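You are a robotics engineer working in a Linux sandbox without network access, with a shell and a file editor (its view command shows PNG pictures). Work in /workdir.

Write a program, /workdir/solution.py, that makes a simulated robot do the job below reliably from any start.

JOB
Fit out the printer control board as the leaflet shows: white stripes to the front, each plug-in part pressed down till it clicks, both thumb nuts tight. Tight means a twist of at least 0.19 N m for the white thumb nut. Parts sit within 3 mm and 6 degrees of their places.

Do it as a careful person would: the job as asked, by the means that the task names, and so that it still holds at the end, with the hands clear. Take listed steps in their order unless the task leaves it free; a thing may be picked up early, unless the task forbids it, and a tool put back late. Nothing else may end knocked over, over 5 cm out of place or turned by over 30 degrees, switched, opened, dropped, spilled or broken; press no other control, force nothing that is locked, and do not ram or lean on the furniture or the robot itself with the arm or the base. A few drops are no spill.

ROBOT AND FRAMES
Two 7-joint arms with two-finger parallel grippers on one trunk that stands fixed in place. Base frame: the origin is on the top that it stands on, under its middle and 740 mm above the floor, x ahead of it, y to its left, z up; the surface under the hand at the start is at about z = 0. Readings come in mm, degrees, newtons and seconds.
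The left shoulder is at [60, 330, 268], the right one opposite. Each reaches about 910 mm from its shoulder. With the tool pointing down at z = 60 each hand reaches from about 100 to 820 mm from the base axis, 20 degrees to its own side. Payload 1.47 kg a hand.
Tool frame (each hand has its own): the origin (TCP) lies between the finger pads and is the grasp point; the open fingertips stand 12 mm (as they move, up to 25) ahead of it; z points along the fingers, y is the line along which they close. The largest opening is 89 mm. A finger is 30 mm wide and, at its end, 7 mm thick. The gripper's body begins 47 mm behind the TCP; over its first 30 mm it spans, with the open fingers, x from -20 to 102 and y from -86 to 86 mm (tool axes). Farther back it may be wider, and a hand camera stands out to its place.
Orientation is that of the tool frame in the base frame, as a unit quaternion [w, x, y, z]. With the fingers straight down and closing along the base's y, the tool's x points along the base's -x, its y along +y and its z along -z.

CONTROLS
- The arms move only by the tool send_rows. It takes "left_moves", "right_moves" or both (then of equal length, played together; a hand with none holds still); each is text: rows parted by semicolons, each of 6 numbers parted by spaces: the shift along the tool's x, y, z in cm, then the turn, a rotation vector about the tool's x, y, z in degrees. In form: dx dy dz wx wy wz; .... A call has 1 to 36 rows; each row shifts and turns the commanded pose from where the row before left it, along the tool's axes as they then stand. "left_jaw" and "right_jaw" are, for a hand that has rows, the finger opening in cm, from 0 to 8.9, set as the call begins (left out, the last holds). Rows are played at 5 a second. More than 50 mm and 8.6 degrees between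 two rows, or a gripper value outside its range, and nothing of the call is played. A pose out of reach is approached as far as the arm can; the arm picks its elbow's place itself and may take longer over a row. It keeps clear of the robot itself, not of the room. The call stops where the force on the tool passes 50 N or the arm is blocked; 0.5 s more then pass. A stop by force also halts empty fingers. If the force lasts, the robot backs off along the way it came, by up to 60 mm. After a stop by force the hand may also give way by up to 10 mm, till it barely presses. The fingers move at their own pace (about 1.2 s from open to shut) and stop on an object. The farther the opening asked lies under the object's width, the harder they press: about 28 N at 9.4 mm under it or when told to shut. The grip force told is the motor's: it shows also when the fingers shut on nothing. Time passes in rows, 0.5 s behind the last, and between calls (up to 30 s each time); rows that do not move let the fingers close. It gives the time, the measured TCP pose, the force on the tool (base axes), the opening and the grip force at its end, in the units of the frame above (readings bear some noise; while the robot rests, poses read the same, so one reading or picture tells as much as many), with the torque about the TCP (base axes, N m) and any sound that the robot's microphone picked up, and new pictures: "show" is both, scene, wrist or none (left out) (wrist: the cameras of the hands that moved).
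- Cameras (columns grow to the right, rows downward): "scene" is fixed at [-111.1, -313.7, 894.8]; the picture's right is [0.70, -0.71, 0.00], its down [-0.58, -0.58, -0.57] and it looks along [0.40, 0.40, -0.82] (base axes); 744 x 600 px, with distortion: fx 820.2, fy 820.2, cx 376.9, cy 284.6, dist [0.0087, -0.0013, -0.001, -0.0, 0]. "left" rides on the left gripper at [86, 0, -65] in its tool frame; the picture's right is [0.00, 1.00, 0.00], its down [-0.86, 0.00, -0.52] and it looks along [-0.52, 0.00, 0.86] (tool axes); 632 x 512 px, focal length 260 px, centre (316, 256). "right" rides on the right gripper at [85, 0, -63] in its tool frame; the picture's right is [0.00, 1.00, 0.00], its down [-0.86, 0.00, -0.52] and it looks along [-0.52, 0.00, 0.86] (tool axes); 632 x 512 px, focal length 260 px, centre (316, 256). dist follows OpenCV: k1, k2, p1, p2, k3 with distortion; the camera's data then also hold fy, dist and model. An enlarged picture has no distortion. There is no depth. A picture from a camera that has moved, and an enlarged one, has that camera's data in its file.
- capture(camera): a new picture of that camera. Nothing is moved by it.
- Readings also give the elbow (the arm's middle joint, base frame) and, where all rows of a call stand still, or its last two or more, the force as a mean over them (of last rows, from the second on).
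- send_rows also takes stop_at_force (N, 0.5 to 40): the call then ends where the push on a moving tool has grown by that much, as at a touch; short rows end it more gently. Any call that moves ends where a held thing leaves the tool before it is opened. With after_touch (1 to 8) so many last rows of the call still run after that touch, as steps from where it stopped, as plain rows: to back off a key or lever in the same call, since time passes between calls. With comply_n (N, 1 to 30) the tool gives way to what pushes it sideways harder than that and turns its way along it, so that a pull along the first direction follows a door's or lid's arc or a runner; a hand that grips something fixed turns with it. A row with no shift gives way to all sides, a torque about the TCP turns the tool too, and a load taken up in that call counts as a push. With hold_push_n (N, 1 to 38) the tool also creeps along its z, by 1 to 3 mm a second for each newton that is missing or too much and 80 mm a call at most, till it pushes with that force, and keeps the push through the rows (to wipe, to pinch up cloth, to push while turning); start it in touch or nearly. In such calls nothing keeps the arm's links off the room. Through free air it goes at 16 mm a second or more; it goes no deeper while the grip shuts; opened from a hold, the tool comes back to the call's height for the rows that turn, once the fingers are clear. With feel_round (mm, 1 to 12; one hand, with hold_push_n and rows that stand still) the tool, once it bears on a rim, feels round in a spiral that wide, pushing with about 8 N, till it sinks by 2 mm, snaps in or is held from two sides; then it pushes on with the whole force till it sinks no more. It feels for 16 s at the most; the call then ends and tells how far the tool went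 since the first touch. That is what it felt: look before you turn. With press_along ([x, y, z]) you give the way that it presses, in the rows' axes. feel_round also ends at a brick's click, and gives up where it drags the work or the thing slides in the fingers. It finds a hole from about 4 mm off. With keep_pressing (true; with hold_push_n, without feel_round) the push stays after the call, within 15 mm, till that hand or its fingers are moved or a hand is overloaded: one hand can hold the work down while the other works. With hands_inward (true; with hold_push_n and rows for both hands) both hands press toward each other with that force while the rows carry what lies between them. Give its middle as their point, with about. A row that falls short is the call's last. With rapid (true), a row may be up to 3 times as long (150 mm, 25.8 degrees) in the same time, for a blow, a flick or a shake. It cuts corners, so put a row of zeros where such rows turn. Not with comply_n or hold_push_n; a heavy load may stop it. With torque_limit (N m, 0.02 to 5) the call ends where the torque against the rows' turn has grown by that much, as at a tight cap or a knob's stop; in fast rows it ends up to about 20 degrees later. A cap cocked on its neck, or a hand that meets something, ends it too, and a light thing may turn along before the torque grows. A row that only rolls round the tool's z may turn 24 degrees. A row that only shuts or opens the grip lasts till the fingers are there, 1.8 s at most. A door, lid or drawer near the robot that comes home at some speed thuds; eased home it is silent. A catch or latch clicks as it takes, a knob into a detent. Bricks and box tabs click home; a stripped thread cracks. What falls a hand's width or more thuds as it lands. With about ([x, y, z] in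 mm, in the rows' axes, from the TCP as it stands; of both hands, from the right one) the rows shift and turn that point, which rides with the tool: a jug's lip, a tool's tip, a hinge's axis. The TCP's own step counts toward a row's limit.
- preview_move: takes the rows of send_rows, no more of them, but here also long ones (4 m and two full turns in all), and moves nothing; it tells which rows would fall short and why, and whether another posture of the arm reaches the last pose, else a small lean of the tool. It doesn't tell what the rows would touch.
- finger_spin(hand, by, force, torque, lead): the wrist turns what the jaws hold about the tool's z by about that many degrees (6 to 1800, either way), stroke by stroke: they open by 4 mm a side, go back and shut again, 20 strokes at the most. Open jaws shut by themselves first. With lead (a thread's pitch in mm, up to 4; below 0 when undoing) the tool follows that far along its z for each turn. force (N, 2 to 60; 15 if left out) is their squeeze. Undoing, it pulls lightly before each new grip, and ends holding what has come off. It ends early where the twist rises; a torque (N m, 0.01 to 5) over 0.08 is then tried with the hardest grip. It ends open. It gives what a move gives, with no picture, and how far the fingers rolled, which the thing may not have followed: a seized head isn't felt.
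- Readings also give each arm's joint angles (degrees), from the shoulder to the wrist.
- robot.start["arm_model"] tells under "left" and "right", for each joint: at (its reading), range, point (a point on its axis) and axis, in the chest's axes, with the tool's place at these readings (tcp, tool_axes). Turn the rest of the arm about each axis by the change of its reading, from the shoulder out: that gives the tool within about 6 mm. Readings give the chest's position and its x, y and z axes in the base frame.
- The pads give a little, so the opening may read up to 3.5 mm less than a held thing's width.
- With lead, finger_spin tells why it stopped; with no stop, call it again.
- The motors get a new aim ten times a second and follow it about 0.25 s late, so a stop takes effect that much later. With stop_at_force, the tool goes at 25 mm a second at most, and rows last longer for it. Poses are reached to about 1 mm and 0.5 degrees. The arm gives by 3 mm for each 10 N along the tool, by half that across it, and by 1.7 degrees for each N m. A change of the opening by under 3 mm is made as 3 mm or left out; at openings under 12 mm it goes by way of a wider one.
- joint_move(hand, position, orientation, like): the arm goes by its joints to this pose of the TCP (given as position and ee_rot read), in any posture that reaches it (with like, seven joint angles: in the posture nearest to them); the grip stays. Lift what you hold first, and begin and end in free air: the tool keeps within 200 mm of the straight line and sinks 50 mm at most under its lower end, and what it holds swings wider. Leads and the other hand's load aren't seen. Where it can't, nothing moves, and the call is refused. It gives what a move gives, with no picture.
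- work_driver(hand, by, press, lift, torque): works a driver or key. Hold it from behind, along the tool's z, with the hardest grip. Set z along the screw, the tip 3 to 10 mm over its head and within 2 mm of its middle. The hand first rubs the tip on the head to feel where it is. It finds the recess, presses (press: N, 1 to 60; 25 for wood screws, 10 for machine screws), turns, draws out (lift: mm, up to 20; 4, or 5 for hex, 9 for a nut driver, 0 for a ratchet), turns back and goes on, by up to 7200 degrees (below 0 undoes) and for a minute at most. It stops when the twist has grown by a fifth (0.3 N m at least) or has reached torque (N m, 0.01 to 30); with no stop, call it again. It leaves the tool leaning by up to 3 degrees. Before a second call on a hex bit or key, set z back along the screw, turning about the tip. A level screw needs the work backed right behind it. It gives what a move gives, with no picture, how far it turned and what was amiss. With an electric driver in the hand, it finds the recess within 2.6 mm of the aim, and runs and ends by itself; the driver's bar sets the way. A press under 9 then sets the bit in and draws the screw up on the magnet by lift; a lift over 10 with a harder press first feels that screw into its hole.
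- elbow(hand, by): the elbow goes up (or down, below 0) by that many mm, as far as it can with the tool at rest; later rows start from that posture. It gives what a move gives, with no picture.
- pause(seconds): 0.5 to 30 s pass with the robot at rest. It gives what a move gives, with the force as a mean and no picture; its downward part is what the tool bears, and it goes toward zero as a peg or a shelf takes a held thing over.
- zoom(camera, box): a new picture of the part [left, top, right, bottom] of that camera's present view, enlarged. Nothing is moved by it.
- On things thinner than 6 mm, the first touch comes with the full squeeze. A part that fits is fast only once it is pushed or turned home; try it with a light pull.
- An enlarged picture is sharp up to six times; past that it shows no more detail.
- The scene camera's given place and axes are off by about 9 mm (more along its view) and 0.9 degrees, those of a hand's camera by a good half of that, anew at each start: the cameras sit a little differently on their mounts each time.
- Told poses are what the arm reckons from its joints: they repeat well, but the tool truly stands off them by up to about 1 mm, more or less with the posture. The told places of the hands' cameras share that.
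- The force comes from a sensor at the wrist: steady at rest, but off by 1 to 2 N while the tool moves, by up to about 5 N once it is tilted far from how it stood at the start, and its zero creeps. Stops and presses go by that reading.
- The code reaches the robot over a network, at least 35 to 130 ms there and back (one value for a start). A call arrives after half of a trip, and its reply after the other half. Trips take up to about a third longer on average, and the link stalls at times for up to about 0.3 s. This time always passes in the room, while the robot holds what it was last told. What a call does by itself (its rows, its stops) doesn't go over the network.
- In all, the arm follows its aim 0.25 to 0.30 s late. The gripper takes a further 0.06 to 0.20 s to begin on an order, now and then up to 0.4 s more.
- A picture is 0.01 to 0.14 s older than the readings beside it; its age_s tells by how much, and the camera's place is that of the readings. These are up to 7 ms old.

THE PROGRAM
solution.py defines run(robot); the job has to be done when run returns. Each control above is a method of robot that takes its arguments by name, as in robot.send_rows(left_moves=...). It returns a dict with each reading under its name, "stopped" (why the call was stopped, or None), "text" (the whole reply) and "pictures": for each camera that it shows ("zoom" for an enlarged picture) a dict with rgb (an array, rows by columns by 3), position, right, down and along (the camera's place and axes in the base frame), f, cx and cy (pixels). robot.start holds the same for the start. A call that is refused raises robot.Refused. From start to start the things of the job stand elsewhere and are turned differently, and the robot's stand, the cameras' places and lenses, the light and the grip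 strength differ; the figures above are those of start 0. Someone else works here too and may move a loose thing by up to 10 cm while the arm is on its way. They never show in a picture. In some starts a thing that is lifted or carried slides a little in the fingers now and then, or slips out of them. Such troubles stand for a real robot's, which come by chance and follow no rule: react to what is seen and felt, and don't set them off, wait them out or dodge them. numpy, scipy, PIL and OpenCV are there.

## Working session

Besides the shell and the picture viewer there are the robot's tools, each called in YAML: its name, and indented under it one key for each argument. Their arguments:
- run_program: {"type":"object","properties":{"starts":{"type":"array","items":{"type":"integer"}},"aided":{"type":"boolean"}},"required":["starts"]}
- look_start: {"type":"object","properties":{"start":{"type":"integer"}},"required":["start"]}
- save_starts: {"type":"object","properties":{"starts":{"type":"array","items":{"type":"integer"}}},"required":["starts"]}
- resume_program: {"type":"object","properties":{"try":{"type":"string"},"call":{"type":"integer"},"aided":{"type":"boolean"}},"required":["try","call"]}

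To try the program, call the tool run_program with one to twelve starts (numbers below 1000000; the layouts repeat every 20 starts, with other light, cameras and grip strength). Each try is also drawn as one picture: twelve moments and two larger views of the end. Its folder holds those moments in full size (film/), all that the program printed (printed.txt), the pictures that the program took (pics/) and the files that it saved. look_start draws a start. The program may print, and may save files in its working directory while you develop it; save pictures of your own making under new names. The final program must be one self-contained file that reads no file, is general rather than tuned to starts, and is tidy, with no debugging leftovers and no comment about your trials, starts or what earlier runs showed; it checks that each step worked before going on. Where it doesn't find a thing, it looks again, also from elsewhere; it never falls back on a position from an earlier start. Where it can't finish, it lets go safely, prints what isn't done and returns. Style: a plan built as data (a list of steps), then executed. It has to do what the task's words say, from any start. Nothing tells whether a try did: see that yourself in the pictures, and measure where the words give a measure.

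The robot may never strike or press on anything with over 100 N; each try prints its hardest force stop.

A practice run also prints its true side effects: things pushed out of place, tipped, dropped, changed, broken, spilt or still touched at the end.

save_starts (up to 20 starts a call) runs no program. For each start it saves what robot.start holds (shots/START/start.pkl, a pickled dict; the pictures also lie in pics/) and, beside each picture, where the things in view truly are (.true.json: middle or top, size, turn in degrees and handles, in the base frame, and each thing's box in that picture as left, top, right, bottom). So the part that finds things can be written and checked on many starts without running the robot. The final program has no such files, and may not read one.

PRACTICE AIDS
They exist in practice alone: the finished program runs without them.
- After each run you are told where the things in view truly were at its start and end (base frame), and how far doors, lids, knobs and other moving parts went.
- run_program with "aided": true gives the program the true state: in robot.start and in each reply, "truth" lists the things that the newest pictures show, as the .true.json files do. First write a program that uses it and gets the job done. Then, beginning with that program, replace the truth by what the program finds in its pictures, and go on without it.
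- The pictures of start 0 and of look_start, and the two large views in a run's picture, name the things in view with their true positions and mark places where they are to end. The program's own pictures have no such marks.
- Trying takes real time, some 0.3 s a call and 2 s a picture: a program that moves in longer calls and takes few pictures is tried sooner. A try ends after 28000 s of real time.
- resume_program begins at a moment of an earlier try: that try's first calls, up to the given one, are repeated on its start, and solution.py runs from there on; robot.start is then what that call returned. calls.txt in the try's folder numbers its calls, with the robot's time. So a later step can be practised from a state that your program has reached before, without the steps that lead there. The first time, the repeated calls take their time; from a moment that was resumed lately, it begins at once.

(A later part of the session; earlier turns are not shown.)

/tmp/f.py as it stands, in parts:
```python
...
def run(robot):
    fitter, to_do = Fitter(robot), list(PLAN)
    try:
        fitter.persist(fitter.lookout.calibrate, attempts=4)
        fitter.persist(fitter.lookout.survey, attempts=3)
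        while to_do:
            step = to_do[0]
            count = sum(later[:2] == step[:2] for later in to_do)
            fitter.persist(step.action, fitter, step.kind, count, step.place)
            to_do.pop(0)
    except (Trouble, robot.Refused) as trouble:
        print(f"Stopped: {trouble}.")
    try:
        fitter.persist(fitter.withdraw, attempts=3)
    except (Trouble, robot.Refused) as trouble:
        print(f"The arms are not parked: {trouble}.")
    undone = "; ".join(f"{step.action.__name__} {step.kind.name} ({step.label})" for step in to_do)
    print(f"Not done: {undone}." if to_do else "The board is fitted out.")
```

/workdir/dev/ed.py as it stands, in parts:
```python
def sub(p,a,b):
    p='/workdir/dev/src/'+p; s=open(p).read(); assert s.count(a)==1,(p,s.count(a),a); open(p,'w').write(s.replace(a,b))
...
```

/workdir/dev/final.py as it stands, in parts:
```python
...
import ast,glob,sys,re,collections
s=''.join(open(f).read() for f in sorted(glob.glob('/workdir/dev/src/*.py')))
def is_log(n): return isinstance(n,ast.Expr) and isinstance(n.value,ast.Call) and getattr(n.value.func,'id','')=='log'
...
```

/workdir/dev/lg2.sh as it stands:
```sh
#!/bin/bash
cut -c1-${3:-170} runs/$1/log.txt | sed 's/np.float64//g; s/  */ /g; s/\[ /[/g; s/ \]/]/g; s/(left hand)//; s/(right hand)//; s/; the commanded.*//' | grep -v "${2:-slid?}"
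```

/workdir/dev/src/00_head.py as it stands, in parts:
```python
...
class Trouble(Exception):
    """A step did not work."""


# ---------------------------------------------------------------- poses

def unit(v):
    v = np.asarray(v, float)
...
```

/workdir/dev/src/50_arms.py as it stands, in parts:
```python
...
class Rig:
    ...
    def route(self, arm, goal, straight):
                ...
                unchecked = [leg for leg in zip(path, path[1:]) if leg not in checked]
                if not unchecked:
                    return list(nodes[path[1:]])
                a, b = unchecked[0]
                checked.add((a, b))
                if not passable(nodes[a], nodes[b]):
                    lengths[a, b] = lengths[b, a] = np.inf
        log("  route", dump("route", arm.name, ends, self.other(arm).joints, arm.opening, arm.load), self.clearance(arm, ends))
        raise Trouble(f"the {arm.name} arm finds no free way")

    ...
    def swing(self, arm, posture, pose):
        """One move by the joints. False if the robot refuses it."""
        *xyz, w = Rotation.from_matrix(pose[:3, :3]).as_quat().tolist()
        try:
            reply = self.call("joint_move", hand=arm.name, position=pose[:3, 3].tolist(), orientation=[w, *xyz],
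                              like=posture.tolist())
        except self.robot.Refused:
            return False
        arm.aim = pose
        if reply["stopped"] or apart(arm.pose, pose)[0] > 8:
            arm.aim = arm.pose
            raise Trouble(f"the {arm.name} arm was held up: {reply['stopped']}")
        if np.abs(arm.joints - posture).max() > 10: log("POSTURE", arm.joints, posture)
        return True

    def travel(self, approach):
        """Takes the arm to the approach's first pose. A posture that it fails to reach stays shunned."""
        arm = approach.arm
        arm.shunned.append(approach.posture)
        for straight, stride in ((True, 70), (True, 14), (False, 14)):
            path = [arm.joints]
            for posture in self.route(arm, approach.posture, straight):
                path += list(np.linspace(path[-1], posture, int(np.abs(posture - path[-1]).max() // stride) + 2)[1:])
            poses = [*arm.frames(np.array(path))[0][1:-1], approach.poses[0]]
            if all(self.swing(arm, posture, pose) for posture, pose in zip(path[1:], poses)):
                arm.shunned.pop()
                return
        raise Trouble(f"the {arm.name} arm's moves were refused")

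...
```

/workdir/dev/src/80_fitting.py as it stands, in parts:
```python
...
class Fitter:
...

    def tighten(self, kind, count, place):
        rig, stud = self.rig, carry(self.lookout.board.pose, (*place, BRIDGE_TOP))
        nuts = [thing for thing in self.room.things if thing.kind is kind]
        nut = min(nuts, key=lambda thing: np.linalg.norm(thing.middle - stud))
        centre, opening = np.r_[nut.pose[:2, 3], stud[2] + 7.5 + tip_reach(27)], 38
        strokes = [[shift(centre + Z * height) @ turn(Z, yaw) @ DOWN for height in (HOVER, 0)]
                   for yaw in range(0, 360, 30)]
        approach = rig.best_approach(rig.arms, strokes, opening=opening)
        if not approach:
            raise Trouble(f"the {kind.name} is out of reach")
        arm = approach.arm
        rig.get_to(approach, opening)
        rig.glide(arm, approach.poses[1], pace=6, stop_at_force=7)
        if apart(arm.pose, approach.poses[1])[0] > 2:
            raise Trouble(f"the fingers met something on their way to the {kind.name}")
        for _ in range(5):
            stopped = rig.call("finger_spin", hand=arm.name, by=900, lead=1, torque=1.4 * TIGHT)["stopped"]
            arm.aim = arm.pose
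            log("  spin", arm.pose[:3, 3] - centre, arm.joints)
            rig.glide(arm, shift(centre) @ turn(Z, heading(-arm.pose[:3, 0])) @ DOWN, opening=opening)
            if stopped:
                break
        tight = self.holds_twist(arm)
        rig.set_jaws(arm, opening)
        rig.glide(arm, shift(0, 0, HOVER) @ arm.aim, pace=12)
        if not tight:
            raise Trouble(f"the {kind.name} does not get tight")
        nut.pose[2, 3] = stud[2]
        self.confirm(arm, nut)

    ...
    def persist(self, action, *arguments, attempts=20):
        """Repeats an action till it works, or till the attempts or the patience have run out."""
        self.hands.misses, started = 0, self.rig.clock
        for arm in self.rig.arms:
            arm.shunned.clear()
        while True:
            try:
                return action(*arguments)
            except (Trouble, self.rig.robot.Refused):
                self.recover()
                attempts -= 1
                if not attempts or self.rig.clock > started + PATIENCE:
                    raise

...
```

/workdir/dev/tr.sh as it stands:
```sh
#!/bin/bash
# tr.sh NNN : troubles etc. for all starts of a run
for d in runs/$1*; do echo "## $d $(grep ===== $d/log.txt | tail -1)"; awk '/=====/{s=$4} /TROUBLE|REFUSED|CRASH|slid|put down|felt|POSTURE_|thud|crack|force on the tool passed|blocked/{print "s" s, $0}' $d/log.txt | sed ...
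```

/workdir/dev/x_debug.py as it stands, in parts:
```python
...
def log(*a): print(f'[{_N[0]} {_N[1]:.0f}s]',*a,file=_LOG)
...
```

```bash
cd /workdir; cat runs/04*/log.txt runs/05*/log.txt runs/032*/log.txt| grep TROUBLE | sed 's/.*TROUBLE //; s/\(green\|purple\) driver\|\(red\|blue\) fuse\|\(wide\|narrow\) terminal block\|radio module\|fan bridge\|thumb nut/X/; s/left\|right/L/' | sort | uniq -c | sort -rn | head -30
cat > /tmp/e.py <<'E'
import sys; sys.path.insert(0,'/workdir/dev')
from ed import *
sub('00_head.py','''    """A step did not work."""
''','''    """A step did not work."""


class NoWay(Trouble):
    """An arm cannot get to a posture."""
''')
f='50_arms.py'
sub(f,'raise Trouble(f"the {arm.name} arm finds no free way")','raise NoWay(f"the {arm.name} arm finds no free way")')
sub(f,'''raise Trouble(f"the {arm.name} arm's moves were refused")''','''raise NoWay(f"the {arm.name} arm's moves were refused")''')
sub(f,'''                return True
            except Trouble:''','''                return True
            except NoWay:''')
f='80_fitting.py'
sub(f,'def tighten(self, kind, count, place):','def tighten(self, kind, _count, place):')
sub(f,'''            except (Trouble, self.rig.robot.Refused):
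''','''            except Exception:  # besides Trouble: a refused call, or a misleading picture that upsets the numerics
                if not isinstance(sys.exception(), Trouble): log("CRASH", traceback.format_exc()[-900:])
''')
f='90_plan.py'
sub(f,'''    except (Trouble, robot.Refused) as trouble:
        print(f"Stopped''','''    except Exception as trouble:
        print(f"Stopped''')
sub(f,'''    except (Trouble, robot.Refused) as trouble:
        print(f"The arms''','''    except Exception as trouble:
        print(f"The arms''')
E
python3 /tmp/e.py; sed -i '1i import sys, traceback' dev/x_debug.py; python3 dev/final.py /tmp/f.py; python3 dev/build.py dev/x_debug.py
```

```text
     44 the X has slid in the fingers
     38 the X does not lie where and as it did
     29 there is no room for the fingers at the X
     24 the X slipped out of the fingers
     18 the L arm's moves were refused
     16 the fingers met something on their way to the X
     15 the fingers did not get a proper hold of the X
      8 the L arm finds no free way
      7 the X lies askew in the fingers
      4 no good hold of a X was to be had
      3 the X does not show in its place
      3 the X did not slide
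      1 the X lies otherwise in the fingers than it seemed
      1 the X did not click
      1 the L arm was held up: stopped in row 1 (right hand): the held thing left the tool; the commanded pose is now the measured one
      1 no X is to be found
unused local tighten _count
2259 lines; 0 over 120; []
2362 lines
```

run_program:
  starts: [47,48,49,50,51,52]

```text
start 47: the program ran to its end; ended at 1337 s after 759 calls; force stops 0; side effects: none; picture: runs/052_start47/film.png
truly, at the start (base frame, mm): orange fan bridge middle [477.0, 38.0, 8.0], turned -81.0 degrees; green motor driver middle [466.0, 243.0, 7.0], turned -117.0 degrees; green motor driver middle [258.0, 262.0, 7.0], turned -47.0 degrees; green motor driver middle [329.0, 256.0, 7.0], turned 27.0 degrees; purple motor driver middle [248.0, 83.0, 7.0], turned -20.0 degrees; purple motor driver middle [458.0, 310.0, 7.0], turned -7.0 degrees; blue radio module middle [393.0, 305.0, 7.0], turned -139.0 degrees; red fuse middle [418.0, -225.0, 3.0], turned 70.0 degrees; blue fuse middle [266.0, 143.0, 3.0], turned -93.0 degrees; wide terminal block middle [472.0, -195.0, 6.0], turned -89.0 degrees; narrow terminal block middle [210.0, -90.0, 6.0], turned 31.0 degrees; white thumb nut middle [402.0, -57.0, 8.0], turned -136.0 degrees; white thumb nut middle [476.0, -108.0, 8.0], turned -129.0 degrees; white plug holder middle [290.0, -120.0, 5.0], turned -90.0 degrees; leaflet middle [634.0, 80.0, 133.0], turned -90.0 degrees; clogged drive shaft middle [305.0, -330.0, 39.0], turned -90.0 degrees
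truly, at the end (base frame, mm): orange fan bridge middle [374.0, 80.0, 54.0], turned -90.0 degrees; green motor driver middle [375.0, 80.0, 27.0], turned -90.0 degrees; green motor driver middle [375.0, 136.0, 27.0], turned -90.0 degrees; green motor driver middle [375.0, 108.0, 27.0], turned -90.0 degrees; purple motor driver middle [375.0, 24.0, 27.0], turned -90.0 degrees; purple motor driver middle [375.0, 52.0, 27.0], turned -90.0 degrees; blue radio module middle [328.0, 20.0, 22.0], turned -90.0 degrees; red fuse middle [328.0, 143.0, 24.0], turned 90.0 degrees; blue fuse middle [328.0, 114.0, 24.0], turned 91.0 degrees; wide terminal block middle [328.0, 83.0, 25.0], turned -90.0 degrees; narrow terminal block middle [328.0, 56.0, 25.0], turned -90.0 degrees; white thumb nut middle [375.0, -10.0, 58.0], turned -157.0 degrees; white thumb nut middle [375.0, 170.0, 58.0], turned -129.0 degrees; teal filament spool middle [365.0, 435.0, 84.0], turned 0.0 degrees; black thumb nut middle [290.0, -438.0, 64.0], turned -90.0 degrees; small white gear middle [331.0, -500.0, 67.0], turned 0.0 degrees
The board is fitted out.

start 48: the program ran to its end; ended at 2640 s after 1346 calls; force stops 1, the hardest at 50 N; side effects: none; picture: runs/052_start48/film.png
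truly, at the start (base frame, mm): orange fan bridge middle [389.0, -32.0, 8.0], turned -93.0 degrees; green motor driver middle [427.0, 298.0, 7.0], turned -86.0 degrees; green motor driver middle [133.0, 192.0, 7.0], turned 68.0 degrees; green motor driver middle [388.0, 170.0, 7.0], turned 3.0 degrees; purple motor driver middle [138.0, 248.0, 7.0], turned -154.0 degrees; purple motor driver middle [167.0, 109.0, 7.0], turned -167.0 degrees; blue radio module middle [247.0, 166.0, 7.0], turned -166.0 degrees; blue fuse middle [366.0, -230.0, 3.0], turned -169.0 degrees; wide terminal block middle [27.0, -92.0, 6.0], turned -142.0 degrees; narrow terminal block middle [175.0, -14.0, 6.0], turned -63.0 degrees; white thumb nut middle [317.0, -123.0, 8.0], turned 105.0 degrees; white thumb nut middle [300.0, -222.0, 8.0], turned 28.0 degrees; white plug holder middle [240.0, -170.0, 5.0], turned -90.0 degrees; leaflet middle [584.0, 30.0, 133.0], turned -90.0 degrees; teal filament spool middle [315.0, 385.0, 84.0], turned 0.0 degrees; clogged drive shaft middle [255.0, -380.0, 39.0], turned -90.0 degrees
truly, at the end (base frame, mm): orange fan bridge middle [325.0, 30.0, 54.0], turned -90.0 degrees; green motor driver middle [325.0, 30.0, 27.0], turned -90.0 degrees; blue radio module middle [278.0, -30.0, 22.0], turned -90.0 degrees; red fuse middle [278.0, 93.0, 24.0], turned 90.0 degrees; blue fuse middle [278.0, 64.0, 24.0], turned 90.0 degrees; wide terminal block middle [278.0, 33.0, 25.0], turned -90.0 degrees; narrow terminal block middle [278.0, 6.0, 25.0], turned -90.0 degrees; white thumb nut middle [325.0, -60.0, 58.0], turned 81.0 degrees; white thumb nut middle [325.0, 120.0, 58.0], turned -9.0 degrees; teal filament spool middle [315.0, 385.0, 84.0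], turned 0.0 degrees; black thumb nut middle [240.0, -488.0, 64.0], turned -90.0 degrees; small white gear middle [281.0, -550.0, 67.0], turned 0.0 degrees; big white gear middle [240.0, -550.0, 69.0], turned -90.0 degrees; green bearing cover middle [240.0, -550.0, 51.0], turned -90.0 degrees; clogged drive shaft middle [255.0, -380.0, 39.0], turned -90.0 degrees; leaflet middle [534.0, -550.0, 133.0], turned -90.0 degrees
The board is fitted out.

start 49: the program ran to its end; ended at 1383 s after 753 calls; force stops 0; side effects: none; picture: runs/052_start49/film.png
truly, at the start (base frame, mm): orange fan bridge middle [263.0, 83.0, 8.0], turned 58.0 degrees; green motor driver middle [395.0, 158.0, 7.0], turned -166.0 degrees; green motor driver middle [466.0, 11.0, 7.0], turned 12.0 degrees; green motor driver middle [369.0, 248.0, 7.0], turned 122.0 degrees; purple motor driver middle [457.0, 77.0, 7.0], turned 33.0 degrees; purple motor driver middle [453.0, -125.0, 7.0], turned -132.0 degrees; blue radio module middle [534.0, 229.0, 7.0], turned 4.0 degrees; red fuse middle [388.0, -325.0, 3.0], turned 71.0 degrees; blue fuse middle [490.0, -213.0, 3.0], turned -176.0 degrees; wide terminal block middle [200.0, -50.0, 6.0], turned -82.0 degrees; narrow terminal block middle [492.0, -57.0, 6.0], turned 130.0 degrees; white thumb nut middle [369.0, -196.0, 8.0], turned -78.0 degrees; white thumb nut middle [429.0, -220.0, 8.0], turned -55.0 degrees; teal filament spool middle [365.0, 335.0, 84.0], turned 0.0 degrees; white plug holder middle [290.0, -220.0, 5.0], turned -90.0 degrees; leaflet middle [634.0, -20.0, 133.0], turned -90.0 degrees
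truly, at the end (base frame, mm): orange fan bridge middle [374.0, -21.0, 54.0], turned 90.0 degrees; green motor driver middle [375.0, 8.0, 27.0], turned -90.0 degrees; green motor driver middle [375.0, 36.0, 27.0], turned -90.0 degrees; green motor driver middle [375.0, -20.0, 27.0], turned -90.0 degrees; purple motor driver middle [375.0, -48.0, 27.0], turned -90.0 degrees; blue radio module middle [328.0, -80.0, 23.0], turned -90.0 degrees; red fuse middle [328.0, 43.0, 24.0], turned -90.0 degrees; blue fuse middle [328.0, 14.0, 24.0], turned -90.0 degrees; wide terminal block middle [328.0, -17.0, 25.0], turned -90.0 degrees; narrow terminal block middle [328.0, -44.0, 25.0], turned -90.0 degrees; white thumb nut middle [375.0, -110.0, 58.0], turned -100.0 degrees; white thumb nut middle [375.0, 70.0, 58.0], turned -41.0 degrees; teal filament spool middle [365.0, 335.0, 84.0], turned 0.0 degrees; black thumb nut middle [290.0, -538.0, 64.0], turned -90.0 degrees; small white gear middle [331.0, -600.0, 67.0], turned 0.0 degrees; big white gear middle [290.0, -600.0, 69.0], turned -90.0 degrees
The board is fitted out.

start 50: the program ran to its end; ended at 1439 s after 793 calls; force stops 0; side effects: none; picture: runs/052_start50/film.png
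truly, at the start (base frame, mm): orange fan bridge middle [467.0, 9.0, 8.0], turned -79.0 degrees; green motor driver middle [257.0, 114.0, 7.0], turned -116.0 degrees; green motor driver middle [211.0, -46.0, 7.0], turned -174.0 degrees; green motor driver middle [195.0, 209.0, 7.0], turned 175.0 degrees; purple motor driver middle [489.0, 240.0, 7.0], turned -148.0 degrees; purple motor driver middle [297.0, 164.0, 7.0], turned -92.0 degrees; blue radio module middle [419.0, 173.0, 7.0], turned 108.0 degrees; red fuse middle [251.0, -17.0, 3.0], turned -89.0 degrees; blue fuse middle [425.0, -300.0, 3.0], turned 34.0 degrees; narrow terminal block middle [262.0, 18.0, 6.0], turned 165.0 degrees; white thumb nut middle [450.0, -156.0, 8.0], turned -67.0 degrees; white thumb nut middle [381.0, -156.0, 8.0], turned -99.0 degrees; white plug holder middle [290.0, -170.0, 5.0], turned -90.0 degrees; clogged drive shaft middle [305.0, -380.0, 39.0], turned -90.0 degrees; teal filament spool middle [365.0, 385.0, 84.0], turned 0.0 degrees; orange shaft holder middle [305.0, -380.0, 8.0], turned -90.0 degrees
truly, at the end (base frame, mm): orange fan bridge middle [376.0, 31.0, 54.0], turned -90.0 degrees; green motor driver middle [375.0, 58.0, 27.0], turned -90.0 degrees; green motor driver middle [375.0, 86.0, 27.0], turned -90.0 degrees; purple motor driver middle [375.0, -26.0, 27.0], turned -90.0 degrees; purple motor driver middle [375.0, 2.0, 27.0], turned -90.0 degrees; blue radio module middle [328.0, -30.0, 22.0], turned -90.0 degrees; red fuse middle [328.0, 93.0, 24.0], turned 90.0 degrees; blue fuse middle [328.0, 64.0, 24.0], turned 90.0 degrees; wide terminal block middle [328.0, 33.0, 25.0], turned -90.0 degrees; narrow terminal block middle [328.0,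 6.0, 25.0], turned -90.0 degrees; white thumb nut middle [375.0, -60.0, 58.0], turned -68.0 degrees; white thumb nut middle [375.0, 120.0, 58.0], turned -99.0 degrees; teal filament spool middle [365.0, 385.0, 84.0], turned 0.0 degrees; black thumb nut middle [290.0, -488.0, 64.0], turned -90.0 degrees; small white gear middle [331.0, -550.0, 67.0], turned 0.0 degrees; big white gear middle [290.0, -550.0, 69.0], turned -90.0 degrees
The board is fitted out.

start 51: the program ran to its end; ended at 1368 s after 765 calls; force stops 0; side effects: none; picture: runs/052_start51/film.png
truly, at the start (base frame, mm): orange fan bridge middle [425.0, 30.0, 8.0], turned -90.0 degrees; green motor driver middle [373.0, 187.0, 7.0], turned 55.0 degrees; green motor driver middle [177.0, -50.0, 7.0], turned 155.0 degrees; green motor driver middle [328.0, 264.0, 7.0], turned 36.0 degrees; purple motor driver middle [124.0, 98.0, 7.0], turned 77.0 degrees; purple motor driver middle [440.0, -109.0, 7.0], turned 62.0 degrees; blue radio module middle [302.0, 190.0, 7.0], turned -110.0 degrees; red fuse middle [171.0, -127.0, 3.0], turned 37.0 degrees; blue fuse middle [228.0, -14.0, 3.0], turned -172.0 degrees; wide terminal block middle [164.0, -240.0, 6.0], turned -20.0 degrees; narrow terminal block middle [218.0, -296.0, 6.0], turned 124.0 degrees; white thumb nut middle [348.0, -131.0, 8.0], turned 77.0 degrees; white thumb nut middle [420.0, -191.0, 8.0], turned 130.0 degrees; teal filament spool middle [315.0, 385.0, 84.0], turned 0.0 degrees; leaflet middle [580.0, 48.0, 133.0], turned -89.0 degrees; white plug holder middle [240.0, -170.0, 5.0], turned -90.0 degrees
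truly, at the end (base frame, mm): orange fan bridge middle [325.0, 31.0, 54.0], turned -90.0 degrees; blue radio module middle [278.0, -30.0, 22.0], turned -89.0 degrees; narrow terminal block middle [278.0, 6.0, 25.0], turned -90.0 degrees; white thumb nut middle [325.0, 120.0, 58.0], turned 82.0 degrees; white thumb nut middle [325.0, -60.0, 58.0], turned 120.0 degrees; teal filament spool middle [315.0, 385.0, 84.0], turned 0.0 degrees; black thumb nut middle [240.0, -488.0, 64.0], turned -90.0 degrees; small white gear middle [281.0, -550.0, 67.0], turned 0.0 degrees; big white gear middle [240.0, -550.0, 69.0], turned -90.0 degrees; green bearing cover middle [240.0, -550.0, 51.0], turned -90.0 degrees; new drive shaft middle [240.0, -550.0, 50.0], turned -90.0 degrees; clogged drive shaft middle [255.0, -380.0, 39.0], turned -90.0 degrees; leaflet middle [534.0, -550.0, 133.0], turned -90.0 degrees; idler bearing middle [218.0, -550.0, 35.0], turned -90.0 degrees; grey spool chock middle [315.0, 385.0, 11.0], turned -90.0 degrees; grey bearing holder middle [295.0, 485.0, 8.0], turned -90.0 degrees
The board is fitted out.

start 52: the program ran to its end; ended at 1470 s after 798 calls; force stops 0; side effects: none; picture: runs/052_start52/film.png
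truly, at the start (base frame, mm): orange fan bridge middle [419.0, -145.0, 8.0], turned 85.0 degrees; green motor driver middle [109.0, 96.0, 7.0], turned -169.0 degrees; green motor driver middle [308.0, 229.0, 7.0], turned 41.0 degrees; green motor driver middle [431.0, 0.0, 7.0], turned 170.0 degrees; purple motor driver middle [161.0, 151.0, 7.0], turned 145.0 degrees; purple motor driver middle [286.0, 280.0, 7.0], turned -2.0 degrees; blue radio module middle [205.0, 10.0, 7.0], turned -112.0 degrees; red fuse middle [168.0, -166.0, 3.0], turned 114.0 degrees; blue fuse middle [163.0, 99.0, 3.0], turned -46.0 degrees; wide terminal block middle [347.0, -311.0, 6.0], turned 89.0 degrees; narrow terminal block middle [131.0, 10.0, 6.0], turned -103.0 degrees; white thumb nut middle [235.0, -50.0, 8.0], turned -149.0 degrees; white thumb nut middle [341.0, -211.0, 8.0], turned -80.0 degrees; leaflet middle [584.0, 30.0, 133.0], turned -90.0 degrees; leaflet middle [534.0, -550.0, 133.0], turned -90.0 degrees; black thumb nut middle [240.0, -488.0, 64.0], turned -90.0 degrees
truly, at the end (base frame, mm): orange fan bridge middle [325.0, 29.0, 54.0], turned 90.0 degrees; purple motor driver middle [325.0, -26.0, 27.0], turned -90.0 degrees; blue radio module middle [278.0, -30.0, 22.0], turned -90.0 degrees; red fuse middle [278.0, 93.0, 24.0], turned 90.0 degrees; blue fuse middle [278.0, 64.0, 24.0], turned 90.0 degrees; wide terminal block middle [278.0, 33.0, 25.0], turned -90.0 degrees; narrow terminal block middle [278.0, 6.0, 25.0], turned -90.0 degrees; white thumb nut middle [325.0, -60.0, 58.0], turned -128.0 degrees; white thumb nut middle [325.0, 120.0, 58.0], turned -70.0 degrees; teal filament spool middle [315.0, 385.0, 84.0], turned 0.0 degrees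; black thumb nut middle [240.0, -488.0, 64.0], turned -90.0 degrees; small white gear middle [281.0, -550.0, 67.0], turned 0.0 degrees; big white gear middle [240.0, -550.0, 69.0], turned -90.0 degrees; green bearing cover middle [240.0, -550.0, 51.0], turned -90.0 degrees; clogged drive shaft middle [255.0, -380.0, 39.0], turned -90.0 degrees; leaflet middle [534.0, -550.0, 133.0], turned -90.0 degrees
The board is fitted out.
```

```bash
cd /workdir; dev/tr.sh 052 130 | grep -v "slid?\|felt\|put down" | head -60
```

```text
## runs/052_start47 [758 1334s] ===== 15 END cpu 233 real 1139
s0 [119 159s] TROUBLE the green driver does not lie where and as it did
s0 [162 226s] TROUBLE the green driver slipped out of the fingers
s1 [236 333s] TROUBLE the green driver has slid in the fingers
s10 [619 852s] TROUBLE the right arm was held up: stopped in row 6 (right hand): the held thing left the tool; the commanded pose 
s10 [620 854s] TROUBLE the fan bridge slipped out of the fingers
## runs/052_start48 [1341 2637s] ===== 15 END cpu 825 real 2245
s2 [237 330s] TROUBLE the green driver slipped out of the fingers
s2 [513 917s] TROUBLE no good hold of a green driver was to be had
s2 [543 989s] slide right [370.52 49.55 9.93] [0.23 78. 0.] [0. 0. -1.] [0.71 0.71 0.] True
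s2 [555 1021s] TROUBLE the green driver did not slide
s2 [556 1025s] slide left [370.63 48.97 9.92] [0.23 78. 0.] [0. 0. -1.] [-0.71 -0.71 0.] True
s2 [565 1058s] TROUBLE the narrow terminal block did not slide
s2 [647 1247s] slide right [373.2 49.7 11.55] [0.37 126. 0.] [0. 0. -1.] [-0.71 0.71 0.] True
s2 [677 1311s] TROUBLE the hands find no place to meet
s2 [678 1314s] TROUBLE the hands find no place to meet
s2 [679 1316s] TROUBLE the hands find no place to meet
s5 [856 1580s] slide left [190.61 -291.38 2.6] [104.24 -28.26 0.] [-0.18 -0.18 -0.97] [0.71 -0.71 0.] True
s5 [869 1606s] reply send_rows stopped in row 5 (left hand): the force on the tool passed its limit at 50 N (the readings are from
s7 [994 1792s] REFUSED joint_move it found no way there; nothing moved right [76 -55 39 153 43 89 65] [43 -66 62 170 59 71 105] [-
s7 [996 1794s] REFUSED joint_move it found no way there; nothing moved right [55 -61 54 164 53 76 92] [43 -66 62 170 59 71 105] [-
s7 [997 1795s] REFUSED joint_move it found no way there; nothing moved right [48 -65 56 168 53 77 102] [40 -68 58 171 53 77 112] [
s7 [997 1795s] TROUBLE the right arm's moves were refused
s7 [1002 1804s] TROUBLE the left arm finds no free way
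s7 [1018 1840s] REFUSED joint_move it found no way there; nothing moved right [-2 -46 17 124 -129 -49 -43] [6 -38 10 136 -70 -22 0
s8 [1099 1942s] TROUBLE the narrow terminal block has slid in the fingers
s9 [1138 2019s] TROUBLE the radio module slipped out of the fingers
s10 [1218 2158s] slide left [387.57 87.04 7.4] [6. -0.02 0.] [0. 0. -1.] [0.71 -0.71 0.] True
## runs/052_start49 [752 1380s] ===== 15 END cpu 193 real 1114
s4 [373 520s] TROUBLE the purple driver has slid in the fingers
## runs/052_start50 [791 1436s] ===== 15 END cpu 241 real 1192
s2 [234 304s] TROUBLE the green driver has slid in the fingers
s3 [289 388s] REFUSED joint_move it found no way there; nothing moved left [47 -30 9 90 -5 90 0] [79 -28 16 75 -7 88 -50] [255 42 
s5 [378 493s] slide right [249.8 -16.83 2.6] [-47.93 -83.18 0.] [-0.18 -0.18 -0.97] [0.68 0.68 -0.26] True
s9 [633 884s] TROUBLE the radio module lies askew in the fingers
## runs/052_start51 [764 1365s] ===== 15 END cpu 194 real 1086
s6 [443 589s] slide left [228.8 -12.98 2.6] [-46.74 -27.04 0.] [0. 0. -1.] [1. 0. 0.] True
## runs/052_start52 [797 1467s] ===== 15 END cpu 247 real 1185
s3 [305 416s] TROUBLE the purple driver does not lie where and as it did
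```

```bash
cd /workdir; cat dev/lg2.sh; awk '/===== 5 /,/===== 6 /' runs/052_start48/log.txt | sed 's/np.float64//g; s/  */ /g; s/\[ /[/g; s/ \]/]/g' | cut -c1-420 | head -40; sed -n 858,872p runs/052_start48/calls.txt | cut -c1-260
```

```text
#!/bin/bash
cut -c1-${3:-170} runs/$1/log.txt | sed 's/np.float64//g; s/  */ /g; s/\[ /[/g; s/ \]/]/g; s/(left hand)//; s/(right hand)//; s/; the commanded.*//' | grep -v "${2:-slid?}"
[842 1560s] ===== 5 red fuse cpu 711 real 1570
[850 1571s] rec 310 3 [190. -292.] -> red fuse [190.4 -292. 2.6] up[0. 1. -0.] q0.87
[856 1580s] rec 311 3 [190. -292.] -> red fuse [190.6 -291.4 2.6] up[0. 1. 0.] q0.93
[856 1580s] slide left [190.61 -291.38 2.6] [104.24 -28.26 0.] [-0.18 -0.18 -0.97] [0.71 -0.71 0.] True
[861 1594s] reply send_rows stopped in row 8 (left hand): the force on the tool changed by as much as was asked; the commanded pose now lies on the row's line, as far along as the tool got | stopped in row 8 (left hand): the force on the tool changed by as much as was asked; the commanded pose now lies on the row's line, as far along as the tool got
[861 1594s] on it [0.16 -0.75 -1.21] [-0.2 0.8 1.2]
[862 1595s] on it [-0.04 -0.45 -1.31] [0.3 0.8 3.4]
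[863 1596s] on it [0.06 -1.05 -1.41] [-0.6 -0.4 4.]
[864 1598s] on it [15.66 -6.05 -1.51] [-1.9 1.5 7.4]
[865 1599s] on it [32.46 -11.05 -1.51] [-2.4 0.8 7.7]
[866 1601s] on it [50.06 -16.15 -1.41] [-2.2 1.1 7.3]
[867 1602s] on it [68.16 -20.85 -1.51] [-2. 0.7 7.]
[868 1604s] on it [84.76 -25.75 -1.61] [-1.9 0.5 6.4]
[869 1606s] reply send_rows stopped in row 5 (left hand): the force on the tool passed its limit at 50 N (the readings are from after the stop); the commanded pose is now the measured one | stops so far: 1, the hardest at 50 N / stopped in row 5 (left hand): the force on the tool passed its limit at 50 N (the readings are from after the stop); the commanded pose is now the measured one
[870 1608s] reply send_rows None | stops so far: 1, the hardest at 50 N
[871 1609s] reply joint_move None | stops so far: 1, the hardest at 50 N
[872 1611s] reply joint_move None | stops so far: 1, the hardest at 50 N
[873 1612s] reply joint_move None | stops so far: 1, the hardest at 50 N
[874 1614s] reply send_rows None | stops so far: 1, the hardest at 50 N
[875 1616s] reply joint_move None | stops so far: 1, the hardest at 50 N
[876 1618s] reply joint_move None | stops so far: 1, the hardest at 50 N
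[878 1618s] rec 312 1 [285. -319.] -> red fuse [283.2 -321.2 3.] up[0. 0.99 0.14] q0.96
[879 1618s] rec 313 1 [254. -379.] -> fan bridge [246.6 -458.3 7.4] up[-0. -0. -1.] q0.03
[880 1620s] reply send_rows None | stops so far: 1, the hardest at 50 N
[881 1621s] reply joint_move None | stops so far: 1, the hardest at 50 N
[883 1621s] rec 314 2 [283. -321.] -> red fuse [283.2 -320.9 3.2] up[-0. 0.98 0.19] q0.96
[884 1621s] rec 315 1 [254. -380.] -> fan bridge [243.1 -458.1 7.4] up[-0. -0. 1.] q0.02
[885 1623s] reply send_rows None | stops so far: 1, the hardest at 50 N
[886 1625s] reply joint_move None | stops so far: 1, the hardest at 50 N
[887 1627s] reply joint_move None | stops so far: 1, the hardest at 50 N
[888 1628s] reply joint_move None | stops so far: 1, the hardest at 50 N
[890 1628s] rec 316 3 [283. -321.] -> red fuse [284.3 -321.1 2.6] up[-0. 1. -0.] q0.89
[891 1628s] rec 317 1 [258. -379.] -> fan bridge [242.4 -460.6 7.4] up[0. -0. -1.] q0.03
[892 1632s] reply joint_move None | stops so far: 1, the hardest at 50 N
[893 1634s] reply send_rows None | stops so far: 1, the hardest at 50 N
[894 1636s] reply joint_move None | stops so far: 1, the hardest at 50 N
[895 1638s] reply joint_move None | stops so far: 1, the hardest at 50 N
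[896 1640s] reply joint_move None | stops so far: 1, the hardest at 50 N
[898 1640s] rec 318 3 [284. -321.] -> red fuse [283.3 -321.3 2.6] up[0. 1. 0.] q0.93
[899 1640s] rec 319 1 [279. -374.] -> thumb nut [265. -374.9 7.4] up[-0. -0. -1.] q0.25
858 1586.8 s joint_move
859 1588.5 s joint_move
860 1591.5 s send_rows
861 1594.1 s send_rows
862 1595.0 s send_rows
863 1595.8 s send_rows
864 1597.5 s send_rows
865 1599.1 s send_rows
866 1600.8 s send_rows
867 1602.4 s send_rows
868 1604.1 s send_rows
869 1605.5 s send_rows
870 1607.8 s send_rows
871 1609.0 s joint_move
872 1610.6 s joint_move
```

```bash
cd /workdir; awk '/===== 2 /,/===== 3 /' runs/052_start48/log.txt | sed 's/np.float64//g; s/  */ /g; s/\[ /[/g; s/ \]/]/g' | grep -v "twins\| on it\|reply\|slid?" | cut -c1-150 | head -90
```

```text
[216 293s] ===== 2 green driver cpu 91 real 357
[228 311s] rec 082 3 [133. 193.] -> green driver [133.7 191.9 7.3] up[0.98 0. -0.2] q0.74
[228 311s] pick right [18.14 0. -5. 127.28 0. -127.28] [20.3 29.4] 6
[231 318s] closed 20.5 [0.3 -0.2 0.5] [-0.26 -0.08 0.74 -0.15 -0.12 0.08]
[233 320s] load 084 [-1.13 -0. -0.95 0. -0.74 -0.] [-0.12 0.5 -0.04] 0.8
[233 320s] meet 5.1 [385.08 -64.65 115.67] [0.05 0.44 -0.9] 7.1 1
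[237 330s] TROUBLE the green driver slipped out of the fingers
[243 339s] rec 085 2 [176. -14.] -> narrow terminal block [175.2 -14.4 6.] up[1. -0. 0.] q0.82
[244 339s] rec 086 1 [362. 50.] -> narrow terminal block [367.4 47.7 12.3] up[0.1 -0.15 0.98] q0.46
[250 352s] rec 087 3 [175. -14.] -> narrow terminal block [176.5 -14.2 6.] up[1. -0. -0.] q0.88
[251 352s] rec 088 2 [367. 48.] -> narrow terminal block [365. 48.8 6.] up[1. -0. -0.] q0.14
[251 352s] rec 089 1 [367. 48.] -> narrow terminal block [365.1 48.6 6.2] up[-0. 1. -0.] q0.17
[252 352s] rec 090 1 [498. 119.] -> red fuse [499.5 132.2 4.8] up[-0.01 0.97 -0.23] q0.25
[256 363s] rec 091 2 [367. 48.] -> green driver [372.4 51.5 11.6] up[-0.01 -0.96 -0.27] q0.33
[256 363s] rec 092 1 [367. 48.] -> green driver [372.5 51.1 11.9] up[-0.05 -0.96 -0.29] q0.49
[261 373s] rec 093 2 [373. 51.] -> green driver [372. 48.8 11.8] up[-0.02 -0.96 -0.29] q0.45
[261 373s] rec 094 1 [373. 51.] -> narrow terminal block [367.1 48.3 11.7] up[0. 0.05 -1.] q0.67
[265 382s] rec 095 3 [176. -14.] -> narrow terminal block [174.6 -14.5 6.] up[1. 0. -0.] q0.91
[266 382s] rec 096 2 [367. 48.] -> narrow terminal block [367.2 48.3 11.7] up[0. 0.05 -1.] q0.44
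[266 382s] rec 097 1 [367. 48.] -> narrow terminal block [366.6 49.4 12.7] up[-0.05 -0.18 -0.98] q0.48
[267 382s] rec 098 1 [581. -187.] -> plug holder [559.5 -177.8 5.3] up[-0. 0. 1.] q0.52
[268 382s] rec 099 1 [492. -127.] -> plug holder [521.9 -48.5 5.3] up[0. 0. 1.] q0.12
[273 394s] rec 100 3 [175. -14.] -> narrow terminal block [175.9 -15. 6.] up[1. -0. 0.] q0.95
[274 394s] rec 101 2 [367. 49.] -> green driver [371.2 50.6 11.8] up[-0.02 -0.96 -0.29] q0.42
[274 394s] rec 102 1 [367. 49.] -> green driver [371.2 50.7 11.8] up[-0.02 -0.96 -0.28] q0.66
[275 394s] rec 103 1 [500. -35.] -> red fuse [502.6 -30.2 5.4] up[0.04 0.96 -0.27] q0.28
[276 394s] rec 104 1 [500. 128.] -> red fuse [506.9 139.7 2.6] up[0. 1. -0.] q0.31
[277 394s] rec 105 1 [496. -115.] -> red fuse [506.7 -110.4 2.6] up[-0. 1. 0.] q0.21
[282 407s] rec 106 2 [371. 51.] -> green driver [372.1 50. 11.8] up[-0.02 -0.96 -0.29] q0.56
[282 407s] rec 107 1 [371. 51.] -> narrow terminal block [367.4 49.4 11.7] up[-0. 0.05 -1.] q0.71
[286 416s] rec 108 3 [176. -15.] -> narrow terminal block [175.4 -14.2 6.] up[1. 0. -0.] q0.89
[287 416s] rec 109 2 [367. 49.] -> narrow terminal block [367.7 50.1 12.4] up[0.01 -0.16 -0.99] q0.44
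[287 416s] rec 110 1 [367. 49.] -> narrow terminal block [367.6 49.8 12.4] up[0. -0.18 -0.98] q0.56
[288 416s] rec 111 1 [497. -56.] -> fan bridge [388.9 -32. 7.4] up[0. 0. 1.] q0.82
[289 416s] rec 112 1 [492. -127.] -> plug holder [522.5 -47.3 6.3] up[-0. 0.04 1.] q0.10
[294 430s] rec 113 3 [175. -14.] -> narrow terminal block [172.8 -14.1 6.] up[1. -0. -0.] q0.87
[295 430s] rec 114 2 [368. 50.] -> narrow terminal block [367. 49.3 12.9] up[-0.05 -0.25 -0.97] q0.46
[295 430s] rec 115 1 [368. 50.] -> green driver [369.3 50.7 11.8] up[-0.02 -0.96 -0.28] q0.64
[296 430s] rec 116 1 [500. -37.] -> red fuse [500.4 -26.7 2.6] up[-0. 1. -0.] q0.34
[297 430s] rec 117 1 [499. 125.] -> red fuse [505.2 138.4 2.6] up[-0. 1. 0.] q0.25
[298 430s] rec 118 1 [494. -115.] -> red fuse [506. -111.7 4.6] up[0.04 0.98 -0.18] q0.27
[303 444s] rec 119 2 [369. 51.] -> green driver [371.6 49.7 15.1] up[-0.02 -0.96 -0.28] q0.60
[303 444s] rec 120 1 [369. 51.] -> narrow terminal block [367.6 49.4 11.7] up[0. 0.05 -1.] q0.79
[307 453s] rec 121 3 [173. -14.] -> narrow terminal block [175.4 -14.4 6.] up[1. -0. -0.] q0.86
[308 453s] rec 122 2 [368. 49.] -> narrow terminal block [367.7 49. 12.] up[0.02 -0.08 -1.] q0.42
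[308 453s] rec 123 1 [368. 49.] -> narrow terminal block [367.8 48.6 11.7] up[0. 0.05 -1.] q0.37
[309 453s] rec 124 1 [492. -128.] -> plug holder [522.3 -49.3 5.3] up[0. 0. 1.] q0.10
[314 468s] rec 125 2 [368. 49.] -> green driver [370.9 51.2 11.8] up[-0.02 -0.96 -0.28] q0.58
[314 468s] rec 126 1 [368. 49.] -> green driver [370.8 51.2 11.7] up[-0.02 -0.96 -0.27] q0.64
[315 468s] rec 127 3 [175. -14.] -> narrow terminal block [175.5 -14.5 6.] up[1. -0. -0.] q0.93
[316 468s] rec 128 1 [500. -34.] -> red fuse [502.6 -31.1 6.3] up[-0.18 0.96 -0.22] q0.27
[317 468s] rec 129 1 [500. 128.] -> red fuse [504.2 139.7 5.3] up[0.27 0.96 -0.03] q0.25
[318 468s] rec 130 1 [495. -117.] -> red fuse [508.6 -113.2 4.] up[0.14 0.99 -0.01] q0.19
[323 484s] rec 131 2 [371. 51.] -> green driver [371.9 49.6 11.8] up[-0.02 -0.96 -0.28] q0.57
[323 484s] rec 132 1 [371. 51.] -> green driver [370.9 49.6 9.9] up[-0. -1. -0.1] q0.67
[328 497s] rec 133 2 [371. 50.] -> green driver [371.7 50.1 11.7] up[-0.02 -0.96 -0.27] q0.53
[328 497s] rec 134 1 [371. 50.] -> green driver [371.7 50.2 11.7] up[-0.02 -0.96 -0.27] q0.63
[332 506s] rec 135 2 [372. 50.] -> green driver [372. 50.6 11.7] up[-0.02 -0.96 -0.27] q0.59
[332 506s] rec 136 1 [372. 50.] -> green driver [372. 50.6 11.6] up[-0.02 -0.96 -0.27] q0.65
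[337 517s] rec 137 2 [372. 51.] -> green driver [371.7 48.8 11.6] up[-0.01 -0.96 -0.27] q0.60
[337 517s] rec 138 1 [372. 51.] -> green driver [371.7 48.9 11.6] up[-0.01 -0.96 -0.27] q0.61
[342 529s] rec 139 2 [372. 49.] -> green driver [373.6 49.3 11.6] up[-0.01 -0.96 -0.27] q0.59
[342 529s] rec 140 1 [372. 49.] -> narrow terminal block [367.8 48.8 7.2] up[-0.15 0.99 0.06] q0.74
[346 538s] rec 141 3 [176. -14.] -> narrow terminal block [174.5 -13.8 6.] up[1. 0. -0.] q0.89
[347 538s] rec 142 2 [368. 49.] -> narrow terminal block [368.3 49.7 11.7] up[0. 0.05 -1.] q0.30
[347 538s] rec 143 1 [368. 49.] -> narrow terminal block [367.3 49.5 11.7] up[-0. 0.05 -1.] q0.54
[348 538s] rec 144 1 [528. -197.] -> thumb nut [538. -193. 13.8] up[0.47 0.86 0.23] q0.46
[353 554s] rec 145 3 [174. -14.] -> narrow terminal block [175.8 -12.9 6.] up[1. 0. -0.] q0.89
[354 554s] rec 146 2 [367. 50.] -> narrow terminal block [367.9 50.2 11.7] up[-0. 0.05 -1.] q0.33
[354 554s] rec 147 1 [367. 50.] -> narrow terminal block [364.7 54.5 6.2] up[0. 1. 0.] q0.15
[355 554s] rec 148 1 [490. -115.] -> plug holder [533. -95.8 5.3] up[0. -0. 1.] q0.17
[360 568s] rec 149 2 [367. 50.] -> green driver [372.6 51.9 11.7] up[-0.01 -0.96 -0.27] q0.46
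[360 568s] rec 150 1 [367. 50.] -> green driver [372.6 52. 11.7] up[-0.02 -0.96 -0.27] q0.61
[365 578s] rec 151 2 [373. 52.] -> narrow terminal block [367.2 49.2 12.8] up[-0.19 0.08 -0.98] q0.34
[365 578s] rec 152 1 [373. 52.] -> green driver [372.3 47.9 11.6] up[-0.02 -0.96 -0.27] q0.70
[370 589s] rec 153 2 [372. 48.] -> green driver [371.7 49.7 11.7] up[-0.02 -0.96 -0.28] q0.43
[370 589s] rec 154 1 [372. 48.] -> green driver [371.7 49.8 11.7] up[-0.02 -0.96 -0.27] q0.53
[374 598s] rec 155 2 [372. 50.] -> green driver [373. 49.7 15.] up[-0.02 -0.96 -0.27] q0.57
[374 598s] rec 156 1 [372. 50.] -> green driver [372. 51.2 11.7] up[-0.02 -0.96 -0.27] q0.65
[379 610s] rec 157 2 [372. 51.] -> green driver [371.5 48.6 11.6] up[-0.01 -0.96 -0.27] q0.61
[379 610s] rec 158 1 [372. 51.] -> green driver [371.5 48.6 11.6] up[-0.01 -0.96 -0.27] q0.59
[384 621s] rec 159 3 [371. 49.] -> green driver [374. 49.1 11.6] up[-0.01 -0.96 -0.27] q0.61
[384 621s] rec 160 1 [371. 49.] -> narrow terminal block [368.1 48.5 7.2] up[-0.19 0.98 0.01] q0.74
[388 632s] rec 161 3 [176. -13.] -> narrow terminal block [174.7 -14.1 6.] up[1. 0. -0.] q0.85
[389 632s] rec 162 2 [368. 49.] -> narrow terminal block [367.9 49.9 11.7] up[0. 0.05 -1.] q0.39
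[389 632s] rec 163 1 [368. 49.] -> narrow terminal block [367.4 49.9 11.7] up[-0. 0.05 -1.] q0.76
[390 632s] rec 164 1 [489. -118.] -> plug holder [490.7 -47.6 5.3] up[-0. -0. 1.] q0.07
[395 647s] rec 165 3 [175. -14.] -> narrow terminal block [175.8 -13.9 6.] up[1. -0. 0.] q0.85
[396 647s] rec 166 2 [367. 50.] -> narrow terminal block [370.5 50.4 12.6] up[0.03 0.19 -0.98] q0.26
[396 647s] rec 167 1 [367. 50.] -> narrow terminal block [369.3 50.2 11.7] up[0. 0.05 -1.] q0.35
```

```bash
cd /workdir; ls runs/052_start48 runs/052_start48/film; ls runs/052_start48/pics | wc -l; cat dev/show.py; cat dev/mods.py | head -40; python3 dev/show.py 052_start48 86 94 102 120 136 311 312 314
```

```text
runs/052_start48:
calls.txt
dump
film
film.png
log.txt
pics
printed.txt
solution.py
start.pkl
state0.pkl
state1.pkl
state10.pkl
state11.pkl
state12.pkl
state13.pkl
state14.pkl
state15.pkl
state2.pkl
state3.pkl
state4.pkl
state5.pkl
state6.pkl
state7.pkl
state8.pkl
state9.pkl

runs/052_start48/film:
00_0s.png
01_76s.png
02_126s.png
03_253s.png
04_394s.png
05_692s.png
06_856s.png
07_1174s.png
08_1444s.png
09_1966s.png
10_2316s.png
11_2640s.png
914
"""show.py rundir n n n ... [-r redo] [-c crop]"""
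import sys; sys.path.insert(0,'/workdir/dev')
from mods import *
a=sys.argv[1:]; redo='-r' in a; ims=[]; crop='-c' in a
for n in a:
    if n[0]=='-': continue
    if 'start' in n: d='runs/'+n; continue
    f=glob.glob(f'{d}/dump/{int(n):03d}_*')[0]; o=load(f)
    if 'sights' in f:
        cur={}
        for v,sh,pl,oth in o[0]:
            key=v.pose.tobytes()+v.centre.tobytes(); cur[key]=draw(v,sh,pl,[tuple(x) for x in oth],gamma=.8,im=cur.get(key))
        for im in cur.values(): cv2.putText(im,n,(4,20),0,.55,(255,255,0),2); ims.append(im)
        continue
    v=o[0]; t=o[1] if len(o)>1 else None; oth=[tuple(x) for x in o[2]] if len(o)>2 else []
    if redo and 'rec' in f: t=recognise([Shot(v,oth)]+[Shot(*x) for x in (o[6] if len(o)>6 else [])],o[3],o[4],*o[5])
    k=2 if crop else 1
    im=draw(v,t.kind.shape,inverse(v.pose)@t.pose,oth,k=k,gamma=.9) if t else cv2.resize((v.rgb*v.gains).clip(0,255).astype('u1'),None,fx=k,fy=k)
    if crop: im=im[256:768,316:948].copy()
    cv2.putText(im,f'{n} {th(t)}',(4,20),0,.55,(255,255,0),2); ims.append(im)
sheet(ims,min(len(ims),2 if len(ims)==4 else 3 if len(ims)<10 else 4),sc=1 if len(ims)<5 else .8 if len(ims)<10 else .7)
import glob,os
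_d=os.path.dirname(os.path.abspath(__file__))
for _f in sorted(glob.glob(_d+'/src/*.py')): exec(compile(open(_f).read(),_f,'exec'))
import pickle,time,json,sys
np.set_printoptions(precision=2,suppress=True,linewidth=200)
def draw(view,shape,placing,others=(),reach=.6,k=1,gamma=.7,im=None):
    if im is None:
        im=np.clip((view.rgb*view.gains/255.)**gamma*255,0,255).astype('u1'); im=cv2.resize(im,None,fx=k,fy=k,interpolation=cv2.INTER_CUBIC)
    o=outline_of(view,shape,placing,others)
    if len(o.points)>5:
        f,c=seek_edges(view,o,reach); e=np.abs(((f-o.pixels)*o.normals).sum(1))*o.scale
        for p,cc,ee,s in zip(o.pixels,c,e,o.scale):
            cv2.circle(im,tuple((((p+.5)*k-.5)*16).astype(int)),16,(0,255,255) if cc>0 and ee<.12+s else (255,255,0) if cc>0 else (255,0,255),-1,cv2.LINE_AA,4)
    return im
def sheet(ims,cols,name='view/a.png',sc=1):
    if sc!=1: ims=[cv2.resize(i,None,fx=sc,fy=sc,interpolation=cv2.INTER_AREA) for i in ims]
    h=max(i.shape[0] for i in ims); w=max(i.shape[1] for i in ims); M=np.zeros((h*((len(ims)+cols-1)//cols),w*cols,3),'u1')
    for n,i in enumerate(ims): M[n//cols*h:n//cols*h+i.shape[0],n%cols*w:n%cols*w+i.shape[1]]=i
    cv2.imwrite(name,M[...,::-1])
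def fit_dims(make,dims,free,sights,sigmas,reaches,values=None,dsig=1.0):
    """sights: (view, placing(values), others). Also fits the named dims."""
    sigmas=np.asarray(sigmas,float); n=len(sigmas); values=np.zeros(n) if values is None else values.copy(); dims=dict(dims); d0=np.array([dims[k] for k in free])
    for reach in reaches:
        shape=make(**dims); alt=[make(**{**dims,k:dims[k]+.01}) for k in free]; E=[];J=[];W=[];G=[]
        for view,placing,others in sights:
            T=placing(values); o=outline_of(view,shape,T,others)
            if len(o.points)<6: continue
            f,c=seek_edges(view,o,reach)
            er=lambda T,pts:((view.pixels(carry(T,pts))-f)*o.normals).sum(1)*o.scale
            e=er(T,o.points); cols=[]
            for s in np.eye(n)*.01:
                T2=placing(values+s); cols.append(er(T2,o.points)-e if np.abs(T2-T).max()>0 else 0*e)
            cols+=[er(T,a.edge_points(o.edges,o.shares,o.outward))-e for a in alt]
            E.append(e);J.append(np.array(cols).T/.01);W.append(c*min(1,200/len(c)));G.append(o.scale)
        E,J,W,G=map(np.concatenate,(E,J,W,G)); sg=np.r_[sigmas,np.full(len(free),dsig)]; cur=np.r_[values,np.array([dims[k] for k in free])-d0]; step=0*cur
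        for cut in (1.5,1.2,1,.8,.6,.6,.6):
            w=np.clip(1-((E+J@step)/np.maximum(cut*reach,1.2*G))**2,0,1)**2*W/(.06+.3*G+.1*reach)**2
            N=J.T@(J*w[:,None])+np.diag(sg**-2.); step=-np.linalg.solve(N,J.T@(w*E)+cur/sg**2)
        values+=step[:n]
        for k,s in zip(free,step[n:]): dims[k]+=s
```

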